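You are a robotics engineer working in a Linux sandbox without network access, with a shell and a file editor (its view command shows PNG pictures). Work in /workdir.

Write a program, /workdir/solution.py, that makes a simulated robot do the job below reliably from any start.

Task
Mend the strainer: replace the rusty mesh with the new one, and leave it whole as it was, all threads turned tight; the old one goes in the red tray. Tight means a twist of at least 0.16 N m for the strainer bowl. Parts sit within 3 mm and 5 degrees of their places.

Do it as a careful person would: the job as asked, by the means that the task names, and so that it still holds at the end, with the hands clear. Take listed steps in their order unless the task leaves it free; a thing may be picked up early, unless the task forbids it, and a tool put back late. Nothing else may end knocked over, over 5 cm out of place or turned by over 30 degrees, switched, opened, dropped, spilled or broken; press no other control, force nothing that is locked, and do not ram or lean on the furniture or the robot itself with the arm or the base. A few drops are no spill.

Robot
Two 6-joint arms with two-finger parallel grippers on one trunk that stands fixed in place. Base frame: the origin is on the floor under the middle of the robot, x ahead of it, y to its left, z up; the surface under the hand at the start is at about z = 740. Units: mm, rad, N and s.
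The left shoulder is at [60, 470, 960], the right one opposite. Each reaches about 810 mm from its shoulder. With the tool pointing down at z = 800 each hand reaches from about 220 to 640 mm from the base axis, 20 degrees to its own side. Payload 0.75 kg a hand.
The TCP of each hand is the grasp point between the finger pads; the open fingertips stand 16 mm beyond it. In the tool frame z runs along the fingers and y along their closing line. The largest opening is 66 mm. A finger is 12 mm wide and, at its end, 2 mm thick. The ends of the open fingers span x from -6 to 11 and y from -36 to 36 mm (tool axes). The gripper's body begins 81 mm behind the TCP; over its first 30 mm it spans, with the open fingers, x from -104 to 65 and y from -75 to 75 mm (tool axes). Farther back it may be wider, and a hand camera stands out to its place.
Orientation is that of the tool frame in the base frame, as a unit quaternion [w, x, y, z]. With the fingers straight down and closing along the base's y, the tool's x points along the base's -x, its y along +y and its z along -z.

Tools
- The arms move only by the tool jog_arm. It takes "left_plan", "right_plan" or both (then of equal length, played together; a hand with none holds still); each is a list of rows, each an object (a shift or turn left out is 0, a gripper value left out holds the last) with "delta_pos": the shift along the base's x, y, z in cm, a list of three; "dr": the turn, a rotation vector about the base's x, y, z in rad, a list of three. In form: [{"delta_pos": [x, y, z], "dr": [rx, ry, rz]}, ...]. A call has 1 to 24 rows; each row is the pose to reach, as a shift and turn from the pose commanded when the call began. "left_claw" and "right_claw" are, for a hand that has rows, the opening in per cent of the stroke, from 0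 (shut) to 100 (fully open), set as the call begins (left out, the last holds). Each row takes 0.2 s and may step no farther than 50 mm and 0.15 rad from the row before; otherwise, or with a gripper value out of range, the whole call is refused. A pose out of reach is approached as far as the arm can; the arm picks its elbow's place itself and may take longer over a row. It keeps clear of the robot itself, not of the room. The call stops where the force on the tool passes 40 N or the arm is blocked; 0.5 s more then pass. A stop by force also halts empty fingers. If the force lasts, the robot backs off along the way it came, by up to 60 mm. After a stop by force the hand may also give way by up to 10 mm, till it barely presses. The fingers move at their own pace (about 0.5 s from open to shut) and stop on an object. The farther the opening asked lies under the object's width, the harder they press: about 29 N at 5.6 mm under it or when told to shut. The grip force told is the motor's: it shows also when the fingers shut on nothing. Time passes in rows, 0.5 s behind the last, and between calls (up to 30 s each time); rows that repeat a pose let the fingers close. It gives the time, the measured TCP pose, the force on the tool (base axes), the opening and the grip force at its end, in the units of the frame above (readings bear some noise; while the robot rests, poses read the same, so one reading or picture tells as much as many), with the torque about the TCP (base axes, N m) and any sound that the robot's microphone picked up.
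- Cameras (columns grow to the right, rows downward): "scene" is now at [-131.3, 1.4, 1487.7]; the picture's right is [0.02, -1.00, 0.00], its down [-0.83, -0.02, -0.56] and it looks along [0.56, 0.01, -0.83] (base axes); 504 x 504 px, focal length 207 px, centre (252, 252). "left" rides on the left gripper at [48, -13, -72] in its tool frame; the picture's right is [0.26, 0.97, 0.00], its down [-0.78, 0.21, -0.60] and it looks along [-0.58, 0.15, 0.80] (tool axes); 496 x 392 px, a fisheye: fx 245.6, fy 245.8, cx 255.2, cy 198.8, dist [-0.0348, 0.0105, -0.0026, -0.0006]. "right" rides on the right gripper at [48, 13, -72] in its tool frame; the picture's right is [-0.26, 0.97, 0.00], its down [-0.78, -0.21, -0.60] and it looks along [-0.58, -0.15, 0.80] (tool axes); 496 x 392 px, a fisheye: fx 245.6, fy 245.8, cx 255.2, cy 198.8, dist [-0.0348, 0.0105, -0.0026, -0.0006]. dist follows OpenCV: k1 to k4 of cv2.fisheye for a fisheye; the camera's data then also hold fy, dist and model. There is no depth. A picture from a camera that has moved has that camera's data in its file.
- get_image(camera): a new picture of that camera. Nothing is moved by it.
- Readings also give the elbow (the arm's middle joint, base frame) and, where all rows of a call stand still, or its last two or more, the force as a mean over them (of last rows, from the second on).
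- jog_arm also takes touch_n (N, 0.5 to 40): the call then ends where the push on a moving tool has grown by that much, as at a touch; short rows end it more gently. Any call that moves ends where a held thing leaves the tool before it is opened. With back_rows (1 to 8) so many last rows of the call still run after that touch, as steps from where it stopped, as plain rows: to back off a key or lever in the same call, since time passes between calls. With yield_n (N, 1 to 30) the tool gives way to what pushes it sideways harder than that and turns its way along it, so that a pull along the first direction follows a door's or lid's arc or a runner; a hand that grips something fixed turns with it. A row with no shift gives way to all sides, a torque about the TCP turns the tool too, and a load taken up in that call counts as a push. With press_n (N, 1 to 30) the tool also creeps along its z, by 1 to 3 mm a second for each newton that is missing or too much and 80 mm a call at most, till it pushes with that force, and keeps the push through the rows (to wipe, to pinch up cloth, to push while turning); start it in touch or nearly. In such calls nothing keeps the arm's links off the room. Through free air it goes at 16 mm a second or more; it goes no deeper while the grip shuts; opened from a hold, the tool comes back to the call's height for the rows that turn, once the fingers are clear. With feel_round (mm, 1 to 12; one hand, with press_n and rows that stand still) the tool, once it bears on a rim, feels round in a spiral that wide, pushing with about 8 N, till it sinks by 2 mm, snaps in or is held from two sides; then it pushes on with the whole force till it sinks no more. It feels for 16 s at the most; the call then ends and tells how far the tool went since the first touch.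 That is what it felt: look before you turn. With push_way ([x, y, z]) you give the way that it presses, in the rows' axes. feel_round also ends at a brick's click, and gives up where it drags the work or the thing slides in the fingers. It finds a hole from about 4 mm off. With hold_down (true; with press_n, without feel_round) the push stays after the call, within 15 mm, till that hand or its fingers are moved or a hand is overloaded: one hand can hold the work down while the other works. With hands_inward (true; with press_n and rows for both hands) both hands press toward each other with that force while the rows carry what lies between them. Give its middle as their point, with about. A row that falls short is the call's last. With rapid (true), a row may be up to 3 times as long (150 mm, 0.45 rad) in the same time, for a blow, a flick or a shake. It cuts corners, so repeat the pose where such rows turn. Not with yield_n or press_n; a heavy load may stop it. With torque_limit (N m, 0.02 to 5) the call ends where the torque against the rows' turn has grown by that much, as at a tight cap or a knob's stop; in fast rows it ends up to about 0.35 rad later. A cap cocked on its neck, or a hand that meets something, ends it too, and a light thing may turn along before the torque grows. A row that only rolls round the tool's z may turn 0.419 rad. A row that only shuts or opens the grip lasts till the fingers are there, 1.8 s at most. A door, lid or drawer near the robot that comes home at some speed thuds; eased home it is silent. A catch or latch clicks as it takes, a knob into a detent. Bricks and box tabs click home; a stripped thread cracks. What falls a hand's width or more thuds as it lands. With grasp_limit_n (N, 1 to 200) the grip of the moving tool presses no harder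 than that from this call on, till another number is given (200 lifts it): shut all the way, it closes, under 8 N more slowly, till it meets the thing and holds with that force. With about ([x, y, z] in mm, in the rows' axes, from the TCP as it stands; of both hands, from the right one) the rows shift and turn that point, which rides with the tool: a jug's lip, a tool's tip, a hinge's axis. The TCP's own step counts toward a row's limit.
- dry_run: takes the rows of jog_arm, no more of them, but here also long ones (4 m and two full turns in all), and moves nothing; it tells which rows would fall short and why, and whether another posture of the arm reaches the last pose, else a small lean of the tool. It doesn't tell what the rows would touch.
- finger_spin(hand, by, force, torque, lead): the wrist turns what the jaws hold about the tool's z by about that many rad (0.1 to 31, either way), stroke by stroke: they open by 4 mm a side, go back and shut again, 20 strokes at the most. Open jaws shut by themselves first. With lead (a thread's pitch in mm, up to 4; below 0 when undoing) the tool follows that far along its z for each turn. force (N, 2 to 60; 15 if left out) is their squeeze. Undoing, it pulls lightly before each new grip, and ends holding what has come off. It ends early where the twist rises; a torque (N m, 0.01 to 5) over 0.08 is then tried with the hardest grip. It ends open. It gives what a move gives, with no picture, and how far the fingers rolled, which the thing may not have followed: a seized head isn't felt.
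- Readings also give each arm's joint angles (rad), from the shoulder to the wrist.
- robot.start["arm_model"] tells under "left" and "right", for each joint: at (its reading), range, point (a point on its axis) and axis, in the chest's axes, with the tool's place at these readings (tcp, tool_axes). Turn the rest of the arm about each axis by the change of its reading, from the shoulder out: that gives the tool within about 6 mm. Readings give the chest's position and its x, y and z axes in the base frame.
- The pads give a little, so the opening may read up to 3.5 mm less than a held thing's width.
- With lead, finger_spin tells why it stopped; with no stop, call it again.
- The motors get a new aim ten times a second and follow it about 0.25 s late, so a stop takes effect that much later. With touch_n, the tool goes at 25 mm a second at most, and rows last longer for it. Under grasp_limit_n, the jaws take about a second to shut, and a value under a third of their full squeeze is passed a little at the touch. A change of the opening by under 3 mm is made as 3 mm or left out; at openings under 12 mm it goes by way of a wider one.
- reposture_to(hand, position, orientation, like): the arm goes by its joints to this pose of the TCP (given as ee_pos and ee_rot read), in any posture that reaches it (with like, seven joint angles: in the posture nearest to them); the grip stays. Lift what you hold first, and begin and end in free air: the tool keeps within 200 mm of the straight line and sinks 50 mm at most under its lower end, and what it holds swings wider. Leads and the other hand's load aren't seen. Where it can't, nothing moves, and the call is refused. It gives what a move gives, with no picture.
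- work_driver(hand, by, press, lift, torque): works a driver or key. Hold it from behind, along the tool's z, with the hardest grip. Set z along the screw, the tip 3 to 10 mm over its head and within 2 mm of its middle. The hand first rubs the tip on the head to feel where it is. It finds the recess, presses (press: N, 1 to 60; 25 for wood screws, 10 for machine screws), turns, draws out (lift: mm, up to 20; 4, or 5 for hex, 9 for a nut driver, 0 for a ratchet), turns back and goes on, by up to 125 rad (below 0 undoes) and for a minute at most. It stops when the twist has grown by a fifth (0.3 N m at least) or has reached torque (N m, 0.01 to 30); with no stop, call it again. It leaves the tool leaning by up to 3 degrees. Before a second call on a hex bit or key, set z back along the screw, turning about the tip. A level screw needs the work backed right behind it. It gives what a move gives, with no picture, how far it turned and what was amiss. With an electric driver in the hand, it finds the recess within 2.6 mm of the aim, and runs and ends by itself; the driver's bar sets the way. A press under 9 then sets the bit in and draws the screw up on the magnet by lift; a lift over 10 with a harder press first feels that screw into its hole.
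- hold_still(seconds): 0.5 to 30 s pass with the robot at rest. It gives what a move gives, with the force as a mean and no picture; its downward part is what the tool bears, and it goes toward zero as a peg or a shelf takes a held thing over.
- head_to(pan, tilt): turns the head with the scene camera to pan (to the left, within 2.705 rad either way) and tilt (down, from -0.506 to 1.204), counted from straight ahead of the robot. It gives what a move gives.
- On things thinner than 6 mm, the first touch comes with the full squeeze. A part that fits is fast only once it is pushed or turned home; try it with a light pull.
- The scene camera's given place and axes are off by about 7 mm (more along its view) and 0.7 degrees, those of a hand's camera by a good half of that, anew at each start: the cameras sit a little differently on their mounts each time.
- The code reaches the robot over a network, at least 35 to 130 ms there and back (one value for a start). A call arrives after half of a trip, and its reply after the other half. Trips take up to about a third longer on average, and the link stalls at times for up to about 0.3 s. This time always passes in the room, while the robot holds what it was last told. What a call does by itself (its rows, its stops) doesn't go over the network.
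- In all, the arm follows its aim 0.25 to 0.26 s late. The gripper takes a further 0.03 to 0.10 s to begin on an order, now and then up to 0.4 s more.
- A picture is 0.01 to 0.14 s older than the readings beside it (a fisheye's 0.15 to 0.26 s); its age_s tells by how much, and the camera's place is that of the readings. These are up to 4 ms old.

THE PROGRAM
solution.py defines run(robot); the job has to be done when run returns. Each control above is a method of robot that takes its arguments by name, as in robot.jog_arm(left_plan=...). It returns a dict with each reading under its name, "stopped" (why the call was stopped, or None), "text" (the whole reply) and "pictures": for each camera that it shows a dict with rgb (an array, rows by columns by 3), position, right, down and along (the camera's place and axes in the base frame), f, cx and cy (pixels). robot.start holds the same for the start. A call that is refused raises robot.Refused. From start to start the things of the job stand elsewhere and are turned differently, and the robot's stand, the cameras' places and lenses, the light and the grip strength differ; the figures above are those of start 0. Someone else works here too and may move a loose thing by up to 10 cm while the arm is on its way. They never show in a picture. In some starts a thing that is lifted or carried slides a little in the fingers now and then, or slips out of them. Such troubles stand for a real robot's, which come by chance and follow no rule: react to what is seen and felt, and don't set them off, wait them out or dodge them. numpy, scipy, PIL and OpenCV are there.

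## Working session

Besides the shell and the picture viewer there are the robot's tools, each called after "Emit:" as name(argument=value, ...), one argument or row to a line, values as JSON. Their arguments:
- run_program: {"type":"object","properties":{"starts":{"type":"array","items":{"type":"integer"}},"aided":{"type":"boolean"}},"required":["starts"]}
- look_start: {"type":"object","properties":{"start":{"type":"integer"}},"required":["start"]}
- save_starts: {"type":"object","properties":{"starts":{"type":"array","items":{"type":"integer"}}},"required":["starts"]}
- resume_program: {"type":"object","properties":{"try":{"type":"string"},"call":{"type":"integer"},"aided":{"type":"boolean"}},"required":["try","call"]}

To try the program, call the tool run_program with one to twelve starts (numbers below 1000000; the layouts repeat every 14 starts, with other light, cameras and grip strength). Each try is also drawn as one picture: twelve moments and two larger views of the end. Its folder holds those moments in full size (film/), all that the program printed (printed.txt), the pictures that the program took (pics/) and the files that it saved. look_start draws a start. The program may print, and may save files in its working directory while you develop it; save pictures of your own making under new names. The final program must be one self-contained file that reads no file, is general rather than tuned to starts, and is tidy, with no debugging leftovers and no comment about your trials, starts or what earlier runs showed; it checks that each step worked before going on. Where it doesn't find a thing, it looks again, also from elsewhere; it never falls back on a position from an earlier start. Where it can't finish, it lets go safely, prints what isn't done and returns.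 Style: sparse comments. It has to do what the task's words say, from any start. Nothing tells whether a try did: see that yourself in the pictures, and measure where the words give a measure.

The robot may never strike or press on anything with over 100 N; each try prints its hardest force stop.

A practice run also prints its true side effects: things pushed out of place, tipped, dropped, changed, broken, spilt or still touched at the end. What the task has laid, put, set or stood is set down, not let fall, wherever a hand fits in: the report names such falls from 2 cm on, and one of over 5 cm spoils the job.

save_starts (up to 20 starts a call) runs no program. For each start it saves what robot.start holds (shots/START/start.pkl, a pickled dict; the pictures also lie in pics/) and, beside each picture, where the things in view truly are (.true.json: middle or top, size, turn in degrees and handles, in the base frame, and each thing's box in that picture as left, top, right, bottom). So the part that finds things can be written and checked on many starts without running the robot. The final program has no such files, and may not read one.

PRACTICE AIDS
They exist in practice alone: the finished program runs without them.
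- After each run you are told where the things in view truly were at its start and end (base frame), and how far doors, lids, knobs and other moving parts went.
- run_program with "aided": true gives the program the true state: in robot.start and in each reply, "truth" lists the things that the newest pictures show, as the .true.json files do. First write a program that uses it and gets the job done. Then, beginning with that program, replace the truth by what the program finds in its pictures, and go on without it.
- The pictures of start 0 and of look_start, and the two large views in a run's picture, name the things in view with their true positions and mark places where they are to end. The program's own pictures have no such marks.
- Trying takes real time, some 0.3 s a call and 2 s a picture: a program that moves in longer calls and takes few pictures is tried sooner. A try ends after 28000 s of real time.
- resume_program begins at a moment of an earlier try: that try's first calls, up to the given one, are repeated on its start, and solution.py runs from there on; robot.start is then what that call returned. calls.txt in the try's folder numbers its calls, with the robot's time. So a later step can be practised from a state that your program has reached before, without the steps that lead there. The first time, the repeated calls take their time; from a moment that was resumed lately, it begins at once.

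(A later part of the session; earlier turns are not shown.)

Emit:
run_program(
  starts=[7,5],
  aided=true,
)

```text
start 7: the program ran to its end; ended at 303 s after 177 calls; force stops 0; side effects: none; picture: runs/013_start7/film.png
truly, at the start (base frame, mm): strainer head middle [493.0, -66.0, 799.0], turned -149.0 degrees; new mesh middle [424.0, 264.0, 774.0], turned -14.0 degrees; strainer cover middle [493.0, -66.0, 856.0], turned -149.0 degrees; scrap top [384.0, -363.0, 744.0], turned -111.0 degrees; strainer board middle [476.0, 253.0, 744.0], turned -75.0 degrees; red tray middle [384.0, -363.0, 755.0], turned -111.0 degrees
truly, at the end (base frame, mm): strainer head middle [506.0, -71.0, 799.0], turned -137.0 degrees; new mesh middle [424.0, 264.0, 774.0], turned -14.0 degrees; mesh keeper middle [469.0, -234.0, 748.0], turned -148.0 degrees; strainer bowl middle [558.0, -237.0, 786.0], turned 28.0 degrees; strainer cover middle [331.0, 35.0, 798.0], turned -129.0 degrees; rusty mesh middle [387.0, -361.0, 770.0], turned -155.0 degrees; scrap top [384.0, -363.0, 744.0], turned -111.0 degrees; red tray middle [384.0, -363.0, 755.0], turned -111.0 degrees; strainer board middle [476.0, 253.0, 744.0], turned -75.0 degrees; purple towel middle [611.0, 518.0, 768.0], its own corners [[577.0, 557.0, 775.0], [549.0, 487.0, 803.0], [700.0, 462.0, 786.0], [702.0, 582.0, 757.0]], 19% lying open; green linen box middle [610.0, 520.0, 775.0], turned -90.0 degrees; banded pack of pillowcases middle [377.0, -786.0, 897.0], turned -178.0 degrees; teal t-shirt middle [790.0, -513.0, 770.0], its own corners (two of the hem, then the upper outer ends) [[736.0, -529.0, 741.0], [748.0, -467.0, 741.0], [772.0, -417.0, 741.0], [835.0, -531.0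, 741.0]], the middle of its top edge [778.0, -462.0, 773.0], 21% lying open; banded pack of pillowcases middle [378.0, -786.0, 932.0], turned -178.0 degrees; banded pack of pillowcases middle [378.0, -786.0, 967.0], turned 179.0 degrees
 -55.1] 0.652
[117 218s] head [500.3 -69.1 742.1] [ 0.5  0.5 57.3] 0.719 8
[117 218s] lifted [-3.1  0.1 71.3]
[120 225s] held [16.2 -0.5 57.7] [-15.5   0.6 -55.2] 0.659
[122 230s] down 3 5.52
[126 234s] bowl [ 551.6 -234.5  742.2] [ 0.3  0.3 57.3] 0.763 0.696
[126 234s] TRUE (strainer head (507.0 -71 799.0) -137.0 0)
[126 234s] ===== taking off the keeper
[129 238s] head [502.5 -68.6 738.5] [-0.4  0.6 57.3] 0.767 8
[129 238s] align [  1.1   1.  -15. ] 0.656
[131 241s] head [502.2 -68.5 738.9] [-0.3  0.5 57.3] 0.762 8
[131 241s] align [-1.1 -1.5 -3.1] 0.385
[133 243s] head [502.2 -68.6 739.4] [-0.3  0.5 57.3] 0.754 8
[133 243s] align [-0.8  0.3 -0.5] 0.275
[135 246s] gripped 16.9
[136 246s] held [ 5.5 -0.2 22.7] [-17.3   0.1 -54.6] 0.724
[137 248s] !! {'heard': 'pop'}
[137 248s] lift [-0.1  0.2  3.4] (-1.4 -1.9 -6.3)
[138 250s] lift [0.9 1.2 6. ] (1.1 2.3 -7.4)
[139 250s] held [ 5.6  0.  22.5] [-17.6  -1.6 -54.5] 0.754
[139 250s] head [501.6 -69.4 739.4] [-0.   0.7 57.3] 0.757 8
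[139 250s] lifted [ -2.4  -0.  121. ]
[142 255s] held [ 5.1 -0.2 23.3] [-16.8  -0.  -54.8] 0.727
[144 260s] down 3 5.2
[148 264s] keeper [ 462.7 -232.7  742.3] [-0.4  0.3 57.3] 0.77 0.77
[148 264s] TRUE (strainer head (506.0 -71 799.0) -137.0 0)
[148 264s] ===== putting the rusty mesh in the tray
[151 268s] head [501.8 -69.2 739. ] [-0.1  0.7 57.3] 0.743 8
[151 268s] align [  3.   -3.5 -11.1] 0.323
[153 270s] head [501.6 -69.2 739.2] [-0.1  0.6 57.3] 0.745 8
[153 270s] align [-2.3  2.5  1.9] 0.245
[155 272s] head [501.6 -69.6 739.3] [ 0.   0.7 57.3] 0.731 8
[155 272s] align [0.6 1.  2.2] 0.311
[157 274s] head [500.1 -69.5 740.7] [ 0.3  0.4 57.3] 0.672 8
[157 274s] align [-2.1 -1.  -1.5] 0.39
[159 277s] head [501.5 -69.5 739.5] [-0.   0.6 57.3] 0.685 8
[159 277s] align [0.9 0.6 4.1] 0.369
[161 278s] head [500.9 -70.  739.4] [ 0.1  0.8 57.3] 0.672 8
[161 278s] align [-0.7  0.2 -0.2] 0.386
[163 281s] gripped 28.7
[164 281s] held [10.   0.2 48.2] [-11.3  -0.4 -56.2] 0.66
[165 283s] lift [1.1 0.4 2.6] (0.1 0.9 -6.6)
[166 285s] lift [1.2 0.3 3.1] (1.8 0.6 -6.4)
[167 285s] held [ 9.2  0.2 48.7] [-10.6  -0.5 -56.3] 0.691
[167 285s] head [501.2 -69.7 739.1] [-0.1  1.1 57.3] 0.718 8
[167 285s] lifted [-0.8  0.  71.4]
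[170 292s] held [ 9.4  0.2 48. ] [-10.4  -0.4 -56.4] 0.76
[170 292s] tray [ 379.8 -360.3  740.8] 0.686
[173 299s] down 3 5.03
[177 303s] rusty mesh [ 381.1 -359.6  748.3] [-0.3  0.1 57.3] 0.784 0.784
[177 303s] TRUE (strainer head (506.0 -71 799.0) -137.0 0)
[177 303s] ===== end

start 5: the program ran to its end; ended at 298 s after 173 calls; force stops 0; side effects: none; picture: runs/013_start5/film.png
truly, at the start (base frame, mm): strainer head middle [359.0, -150.0, 799.0], turned -45.0 degrees; new mesh middle [373.0, 214.0, 774.0], turned 71.0 degrees; strainer cover middle [359.0, -150.0, 856.0], turned -45.0 degrees; scrap top [403.0, -370.0, 744.0], turned -100.0 degrees; red tray middle [403.0, -370.0, 755.0], turned -100.0 degrees; strainer board middle [462.0, 190.0, 744.0], turned -80.0 degrees
truly, at the end (base frame, mm): strainer head middle [359.0, -150.0, 799.0], turned -45.0 degrees; new mesh middle [373.0, 214.0, 774.0], turned 71.0 degrees; strainer bowl middle [301.0, 24.0, 786.0], turned 172.0 degrees; strainer cover middle [424.0, 0.0, 798.0], turned -40.0 degrees; rusty mesh middle [403.0, -370.0, 770.0], turned -76.0 degrees; scrap top [403.0, -370.0, 744.0], turned -100.0 degrees; red tray middle [403.0, -370.0, 755.0], turned -100.0 degrees; strainer board middle [462.0, 190.0, 744.0], turned -80.0 degrees; purple towel middle [611.0, 468.0, 768.0], its own corners [[577.0, 507.0, 775.0], [549.0, 437.0, 803.0], [700.0, 412.0, 786.0], [702.0, 532.0, 757.0]], 19% lying open; green linen box middle [610.0, 470.0, 775.0], turned -90.0 degrees; leaflet middle [755.0, -126.0, 873.0], turned -90.0 degrees; teal t-shirt middle [790.0, -563.0, 770.0], its own corners (two of the hem, then the upper outer ends) [[736.0, -579.0,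 741.0], [748.0, -517.0, 741.0], [772.0, -467.0, 741.0], [835.0, -581.0, 741.0]], the middle of its top edge [778.0, -512.0, 773.0], 21% lying open
3.38
[118 226s] bowl [308.9  20.2 738.8] [ 0.9  0.  57.3] 0.765 0.694
[118 226s] TRUE (strainer head (359.0 -150.0 799.0) -45 0)
[118 226s] ===== taking off the keeper
[121 230s] head [ 366.8 -154.9  739.7] [-0.1  0.1 57.3] 0.753 8
[121 230s] align [  2.6  -1.  -13.5] 0.415
[123 232s] head [ 366.6 -155.   739.4] [-0.1  0.1 57.3] 0.739 8
[123 232s] align [ 0.5 -1.1  0.4] 0.392
[125 234s] head [ 366.1 -155.6  739.7] [ 0.1  0.2 57.3] 0.766 8
[125 234s] align [-1.4  0.6  1.9] 0.182
[127 236s] head [ 366.3 -155.5  739.8] [ 0.   0.3 57.3] 0.78 8
[127 236s] align [-0.5  0.8 -0.2] 0.179
[129 238s] head [ 365.9 -155.3  739.7] [ 0.1  0.2 57.3] 0.783 8
[129 238s] align [-0.2  0.4  1.3] 0.116
[131 240s] gripped 16.9
[132 240s] held [ 5.4 -0.1 23.6] [-17.9  -1.3 -54.4] 0.773
[133 242s] lift [1.4 1.1 7. ] (2.6 3.2 -16.6)
[134 245s] !! {'heard': 'pop'}
[134 245s] lift [-0.   0.2 -1.1] (1.6 1 -4.9)
[135 245s] held [ 3.9 -0.  24.3] [-11.4  -1.1 -56.1] 0.745
[135 245s] head [ 366.2 -155.2  739.3] [ 0.   0.1 57.3] 0.757 8
[135 245s] lifted [ -0.2  -1.4 127.5]
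[138 250s] held [ 3.7 -0.2 24.8] [-11.7  -1.  -56.1] 0.674
[140 254s] down 3 -0.585
[141 256s] down 6.5 2.43
[142 258s] down 10 5.66
[146 262s] keeper [553.7 -81.9 736.1] [ 0.4  0.5 57.3] 0.826 0.826
[146 262s] TRUE (strainer head (359.0 -150.0 799.0) -45 0)
[146 262s] ===== putting the rusty mesh in the tray
[149 266s] head [ 365.6 -155.6  739.9] [ 0.2  0.2 57.3] 0.753 8
[149 266s] align [ 1.9 -0.2 -4.8] 0.517
[151 269s] head [ 365.5 -155.8  739.7] [ 0.3  0.3 57.3] 0.741 8
[151 269s] align [ 0.9  1.6 -1.2] 0.239
[153 271s] head [ 365.2 -155.6  739.9] [ 0.3  0.3 57.3] 0.745 8
[153 271s] align [-1.4 -1.1 -1.3] 0.269
[155 273s] head [ 365.2 -155.7  740.1] [ 0.3  0.2 57.3] 0.746 8
[155 273s] align [ 1.7 -0.2  0.9] 0.321
[157 274s] head [ 365.3 -155.7  740. ] [ 0.2  0.2 57.3] 0.745 8
[157 274s] align [-0.5 -1.  -2.5] 0.252
[159 277s] gripped 28.8
[160 277s] held [10.4  0.1 51.5] [-11.1  -0.2 -56.2] 0.768
[161 279s] lift [0.7 0.5 0.3] (0.8 0.2 -7.3)
[162 280s] lift [0.1 1.2 0.8] (0.8 1.7 -6.9)
[163 280s] held [10.2 -0.2 51.7] [-11.    0.1 -56.2] 0.782
[163 280s] head [ 365.3 -156.2  739.4] [ 0.1  0.5 57.3] 0.735 8
[163 280s] lifted [-0.8  0.6 73.7]
[166 287s] held [10.2 -0.1 52. ] [-11.2  -0.  -56.2] 0.767
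[166 287s] tray [ 405.6 -377.2  737.5] 0.641
[169 293s] down 3 2.82
[173 298s] rusty mesh [ 405.9 -376.5  745. ] [-0.1 -0.1 57.3] 0.773 0.773
[173 298s] TRUE (strainer head (359.0 -150.0 799.0) -45 0)
[173 298s] ===== end
```

```bash
cd /workdir && head -n 100 runs/013_start7/printed.txt; echo; grep -n -E "loosen|stroke|calib|lift " runs/013_start5/printed.txt
```

```text
[0 0s] ===== finding the strainer
[4 7s] survey ([497.1 -71.2 736.5] 0.876) ([ 381.4 -365.2  742.6] 0.796)
[4 7s] TRUE (strainer head (493.0 -66 799.0) -149.0 0)
[4 7s] ===== sighting it with the right hand
[13 25s] view [498.1 -58.4 741.6] 0.779
[13 25s] view [499.3 -61.4 736.7] 0.761
[13 25s] view [500.3 -61.1 740.5] 0.811
[13 25s] view [500.7 -61.4 740.1] 0.759
[13 25s] calibrated [ 0.1  8.4  4.4 19.5 14.  18.1] [-0.  0.  8.] [488.4 -61.9 740.2]
[13 25s] TRUE (strainer head (493.0 -66 799.0) -149.0 0)
[13 25s] ===== taking off the cover
[16 29s] head [488.5 -63.1 739.6] [-0.4  0.4 57.3] 0.781 8
[16 29s] align [ -0.3  -0.8 -12.1] 0.831
[18 31s] head [488.9 -63.6 739.9] [-0.5  0.4 57.3] 0.77 8
[18 31s] align [-0.1 -1.3 -0.7] 0.393
[20 33s] head [488.6 -63.5 740.5] [-0.5  0.1 57.3] 0.722 8
[20 33s] align [-1.5 -0.2 -1.1] 0.386
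[22 35s] head [488.3 -63.7 740.1] [-0.4  0.3 57.3] 0.722 8
[22 35s] align [-1.1 -0.1  2.7] 0.319
[24 37s] head [488.6 -63.4 740.7] [-0.5  0.2 57.3] 0.741 8
[24 37s] align [1.1 1.7 2.9] 0.776
[26 38s] head [488.5 -63.8 740.7] [-0.6  0.3 57.3] 0.725 8
[26 38s] align [-1.3 -0.5  0.3] 0.344
[28 40s] gripped 20.2
[29 40s] held [ 41.4  -0.2 115. ] [-20.    0.1 -53.7] 0.677
[30 43s] lift [1.5 0.5 7.1] (0.8 1.3 -12.5)
[31 45s] lift [ 5.   1.4 13.7] (-3.5 -2.5 -17.2)
[32 45s] held [ 36.   -0.7 117. ] [-17.2   0.3 -54.7] 0.72
[32 45s] head [486.5 -63.7 740.5] [-0.9  0.5 57.3] 0.784 8
[32 45s] lifted [-0.4  0.2 60. ]
[33 49s] !! {'heard': 'pop'}
[35 53s] held [ 37.5  -0.1 117.5] [-18.2   0.  -54.3] 0.706
[37 58s] down 3 1.59
[38 59s] down 6.5 4.78
[42 63s] cover [325.8  35.6 738.1] [-0.6  0.4 57.3] 0.732 0.555
[42 63s] TRUE (strainer head (488.0 -66 799.0) -147.0 0)
[42 63s] ===== unscrewing the bowl
[45 68s] head [484.7 -62.8 737.7] [-0.4  0.4 57.3] 0.786 8
[45 68s] align [ -1.    4.5 -14.8] 0.619
[47 69s] head [484.9 -63.  737.6] [-0.4  0.4 57.3] 0.779 8
[47 69s] align [ 0.1 -3.7 -3.9] 0.724
[49 71s] head [484.8 -63.1 738. ] [-0.4  0.3 57.3] 0.778 8
[49 71s] align [ 1.4 -0.2  7.9] 0.808
[51 73s] head [484.9 -62.8 737.7] [-0.4  0.3 57.3] 0.778 8
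[51 73s] align [ 0.4 -0.1  0.3] 0.426
[53 76s] head [482.7 -63.6 741.3] [ 0.   0.1 57.3] 0.699 8
[53 76s] align [-2.4 -2.1 -2.3] 0.851
[55 77s] head [482.8 -63.6 741.2] [-0.1 -0.  57.3] 0.7 8
[55 77s] align [1.6 1.9 5.2] 0.554
[57 79s] head [483.  -63.4 741.1] [-0.1  0.1 57.3] 0.736 8
[57 79s] align [-1.4 -2.  -9.6] 0.701
[59 81s] head [483.  -64.  739.8] [ 0.1  0.3 57.3] 0.663 8
[59 81s] align [0.1 1.1 3.5] 0.251
[63 90s] loosen -0.31 -0.0364 [482.9 -62.6 853.4]
[64 91s] loosen -0.34 -0.0429 [482.9 -62.6 853.5]
[65 92s] loosen -0.36 -0.038 [482.8 -62.6 853.5]
[66 93s] loosen -0.36 -0.039 [482.7 -62.6 853.5]
[67 94s] loosen -0.3 -0.0339 [482.8 -62.5 853.5]
[70 107s] stroke -0.03 -0.0103 [483.7 -62.9 855.2]
[78 135s] stroke -0.02 -0.01 [486.  -62.8 857.5]
[86 161s] stroke -0.04 -0.00654 [493.3 -65.2 859.8]
[94 188s] stroke 0 -0.00609 [499.7 -68.1 865.7]
[98 198s] TRUE (strainer head (507.0 -71 799.0) -137.0 0)
[98 198s] ===== taking off the bowl
[101 201s] head [502.8 -68.1 738.9] [-0.4  0.4 57.3] 0.694 8
[101 201s] align [20.9 -2.8 -9.5] 1.55
[103 203s] head [500.2 -68.4 743.3] [ 0.8  0.6 57.3] 0.738 8
[103 203s] align [-2.3  1.3 -1.1] 1.59
[105 206s] head [500.1 -69.6 742.4] [ 1.1  0.6 57.3] 0.639 8
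[105 206s] align [ 0.1 -1.3 -3.6] 0.637
[107 208s] head [500.6 -69.2 742. ] [ 0.9  0.5 57.3] 0.65 8
[107 208s] align [ 0.1 -1.1 -3.3] 0.309
[109 209s] head [499.9 -70.  742.9] [ 1.4  0.8 57.3] 0.639 8
[109 209s] align [ 1.1 -0.3  1.6] 0.415
[111 211s] head [500.8 -69.4 741.4] [ 0.7  0.5 57.3] 0.646 8
[111 211s] align [0.2 0.1 0.1] 0.846
[113 214s] gripped 49
[114 214s] held [16.3 -0.5 57.7] [-15.6   0.6 -55.1] 0.644
[115 216s] lift [1.  1.2 5.4] (-0.6 0.4 -7.7)
[116 218s] lift [0.9 1.3 7.4] (2 2.6 -6.1)
[117 218s] held [16.3 -0.5 57.7] [-15.6   0.5 -55.1] 0.652
[117 218s] head [500.3 -69.1 742.1] [ 0.5  0.5 57.3] 0.719 8
[117 218s] lifted [-3.1  0.1 71.3]
[120 225s] held [16.2 -0.5 57.7] [-15.5   0.6 -55.2] 0.659
[122 230s] down 3 5.52
[126 234s] bowl [ 551.6 -234.5  742.2] [ 0.3  0.3 57.3] 0.763 0.696
[126 234s] TRUE (strainer head (507.0 -71 799.0) -137.0 0)
[126 234s] ===== taking off the keeper
[129 238s] head [502.5 -68.6 738.5] [-0.4  0.6 57.3] 0.767 8
[129 238s] align [  1.1   1.  -15. ] 0.656
[131 241s] head [502.2 -68.5 738.9] [-0.3  0.5 57.3] 0.762 8
[131 241s] align [-1.1 -1.5 -3.1] 0.385
[133 243s] head [502.2 -68.6 739.4] [-0.3  0.5 57.3] 0.754 8
[133 243s] align [-0.8  0.3 -0.5] 0.275
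[135 246s] gripped 16.9
[136 246s] held [ 5.5 -0.2 22.7] [-17.3   0.1 -54.6] 0.724
[137 248s] !! {'heard': 'pop'}
[137 248s] lift [-0.1  0.2  3.4] (-1.4 -1.9 -6.3)
[138 250s] lift [0.9 1.2 6. ] (1.1 2.3 -7.4)
[139 250s] held [ 5.6  0.  22.5] [-17.6  -1.6 -54.5] 0.754

9:[13 25s] calibrated [  0.   20.4  -0.8 -48.3 -17.6  56.8] [-0.  0.  7.] [ 366.9 -154.6  740.3]
22:[26 40s] lift [2.3 2.3 6.9] (-0.2 -0.9 -15.5)
24:[27 42s] lift [0.  0.4 0.8] (1.5 0.1 -7.4)
46:[55 83s] loosen -0.3 -0.0404 [ 366.1 -154.   855.4]
47:[56 84s] loosen -0.33 -0.0353 [ 366.  -154.   855.3]
48:[57 84s] loosen -0.34 -0.0378 [ 366.  -153.9  855.3]
49:[58 85s] loosen -0.35 -0.0365 [ 366.  -153.6  855.2]
50:[59 86s] loosen -0.39 -0.0383 [ 365.9 -153.6  855.2]
51:[62 99s] stroke -0.04 -0.00986 [ 367.3 -155.1  856.8]
52:[70 126s] stroke -0.01 -0.00765 [ 367.1 -155.4  858.6]
53:[78 153s] stroke -0.04 -0.00742 [ 367.6 -154.7  861.1]
54:[86 180s] stroke 0 -0.00364 [ 365.3 -155.5  862.6]
71:[107 208s] lift [-0.1 -0.2  1.1] (1 1.2 -8.2)
72:[108 210s] lift [-0.2  0.4  2. ] (0.6 1.1 -7.8)
93:[133 242s] lift [1.4 1.1 7. ] (2.6 3.2 -16.6)
95:[134 245s] lift [-0.   0.2 -1.1] (1.6 1 -4.9)
118:[161 279s] lift [0.7 0.5 0.3] (0.8 0.2 -7.3)
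119:[162 280s] lift [0.1 1.2 0.8] (0.8 1.7 -6.9)
```

```bash
cd /workdir && ls -la . src runs tools && cat build.sh
```

```text
.:
total 108
drwxr-xr-x 10 agent agent  4096 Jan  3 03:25 .
drwxr-xr-x 22 root  root   4096 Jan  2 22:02 ..
drwxr-xr-x  2 agent agent  4096 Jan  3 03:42 __pycache__
-rwxr-xr-x  1 agent agent   244 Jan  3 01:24 build.sh
drwxr-xr-x  2 agent agent  4096 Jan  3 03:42 old
drwxr-xr-x  2 agent agent  4096 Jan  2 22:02 pics
drwxr-xr-x 18 agent agent  4096 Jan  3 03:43 runs
drwxr-xr-x 32 agent agent  4096 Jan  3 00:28 shots
-rw-r--r--  1 agent agent 60255 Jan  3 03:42 solution.py
drwxr-xr-x  2 agent agent  4096 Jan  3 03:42 src
drwxr-xr-x  3 agent agent  4096 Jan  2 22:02 start0
drwxr-xr-x  2 agent agent  4096 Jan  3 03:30 tools

runs:
total 72
drwxr-xr-x 18 agent agent 4096 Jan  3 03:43 .
drwxr-xr-x 10 agent agent 4096 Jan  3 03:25 ..
drwxr-xr-x  4 agent agent 4096 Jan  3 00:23 002_start12
drwxr-xr-x  4 agent agent 4096 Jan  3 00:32 004_start0
drwxr-xr-x  4 agent agent 4096 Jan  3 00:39 005_start0
drwxr-xr-x  4 agent agent 4096 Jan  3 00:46 006_start0
drwxr-xr-x  4 agent agent 4096 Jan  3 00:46 006_start6
drwxr-xr-x  4 agent agent 4096 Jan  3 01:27 007_start1
drwxr-xr-x  4 agent agent 4096 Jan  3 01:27 007_start10
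drwxr-xr-x  4 agent agent 4096 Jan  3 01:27 007_start18
drwxr-xr-x  4 agent agent 4096 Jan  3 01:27 007_start7
drwxr-xr-x  4 agent agent 4096 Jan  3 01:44 008_start0
drwxr-xr-x  4 agent agent 4096 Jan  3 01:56 009_start0
drwxr-xr-x  4 agent agent 4096 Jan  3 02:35 010_start0
drwxr-xr-x  4 agent agent 4096 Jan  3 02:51 011_start0
drwxr-xr-x  4 agent agent 4096 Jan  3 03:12 012_start0
drwxr-xr-x  4 agent agent 4096 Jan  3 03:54 013_start5
drwxr-xr-x  4 agent agent 4096 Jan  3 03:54 013_start7

src:
total 84
drwxr-xr-x  2 agent agent  4096 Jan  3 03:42 .
drwxr-xr-x 10 agent agent  4096 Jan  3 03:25 ..
-rw-r--r--  1 agent agent  1680 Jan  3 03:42 10_geometry.py
-rw-r--r--  1 agent agent 20197 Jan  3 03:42 20_vision.py
-rw-r--r--  1 agent agent  4713 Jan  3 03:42 30_shapes.py
-rw-r--r--  1 agent agent 10627 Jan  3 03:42 40_arm.py
-rw-r--r--  1 agent agent 19087 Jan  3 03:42 50_job.py
-rw-r--r--  1 agent agent  2648 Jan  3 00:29 dev_base.py
-rw-r--r--  1 agent agent  3950 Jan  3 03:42 dev_proxy.py
-rw-r--r--  1 agent agent     1 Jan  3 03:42 none.py

tools:
total 80
drwxr-xr-x  2 agent agent 4096 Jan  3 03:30 .
drwxr-xr-x 10 agent agent 4096 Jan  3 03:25 ..
-rw-r--r--  1 agent agent 6415 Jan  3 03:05 dims.py
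-rw-r--r--  1 agent agent  913 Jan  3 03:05 dims2.py
-rw-r--r--  1 agent agent 1484 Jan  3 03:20 dims3.py
-rw-r--r--  1 agent agent  427 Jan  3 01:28 dl.py
-rw-r--r--  1 agent agent 3584 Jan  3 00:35 fing.py
-rw-r--r--  1 agent agent 5693 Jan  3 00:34 fit0.py
-rw-r--r--  1 agent agent  797 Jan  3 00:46 kin.py
-rw-r--r--  1 agent agent 2744 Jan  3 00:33 lib.py
-rw-r--r--  1 agent agent  774 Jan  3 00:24 mont.py
-rw-r--r--  1 agent agent  924 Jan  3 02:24 srv.py
-rw-r--r--  1 agent agent 3217 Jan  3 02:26 srv2.py
-rw-r--r--  1 agent agent 2292 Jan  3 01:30 t1.py
-rw-r--r--  1 agent agent 1404 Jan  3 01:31 t2.py
-rw-r--r--  1 agent agent 1697 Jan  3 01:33 t3.py
-rw-r--r--  1 agent agent 1529 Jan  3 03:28 t4.py
-rw-r--r--  1 agent agent  762 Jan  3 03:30 t5.py
#!/bin/sh
# usage: build.sh [dev files...]
cd /workdir; cat src/[0-9][0-9]_*.py > solution.py
if [ $# -gt 0 ]; then cat src/dev_proxy.py >> solution.py; for f in "$@"; do cat src/$f.py >> solution.py; done; fi
python3 -m py_compile solution.py
```

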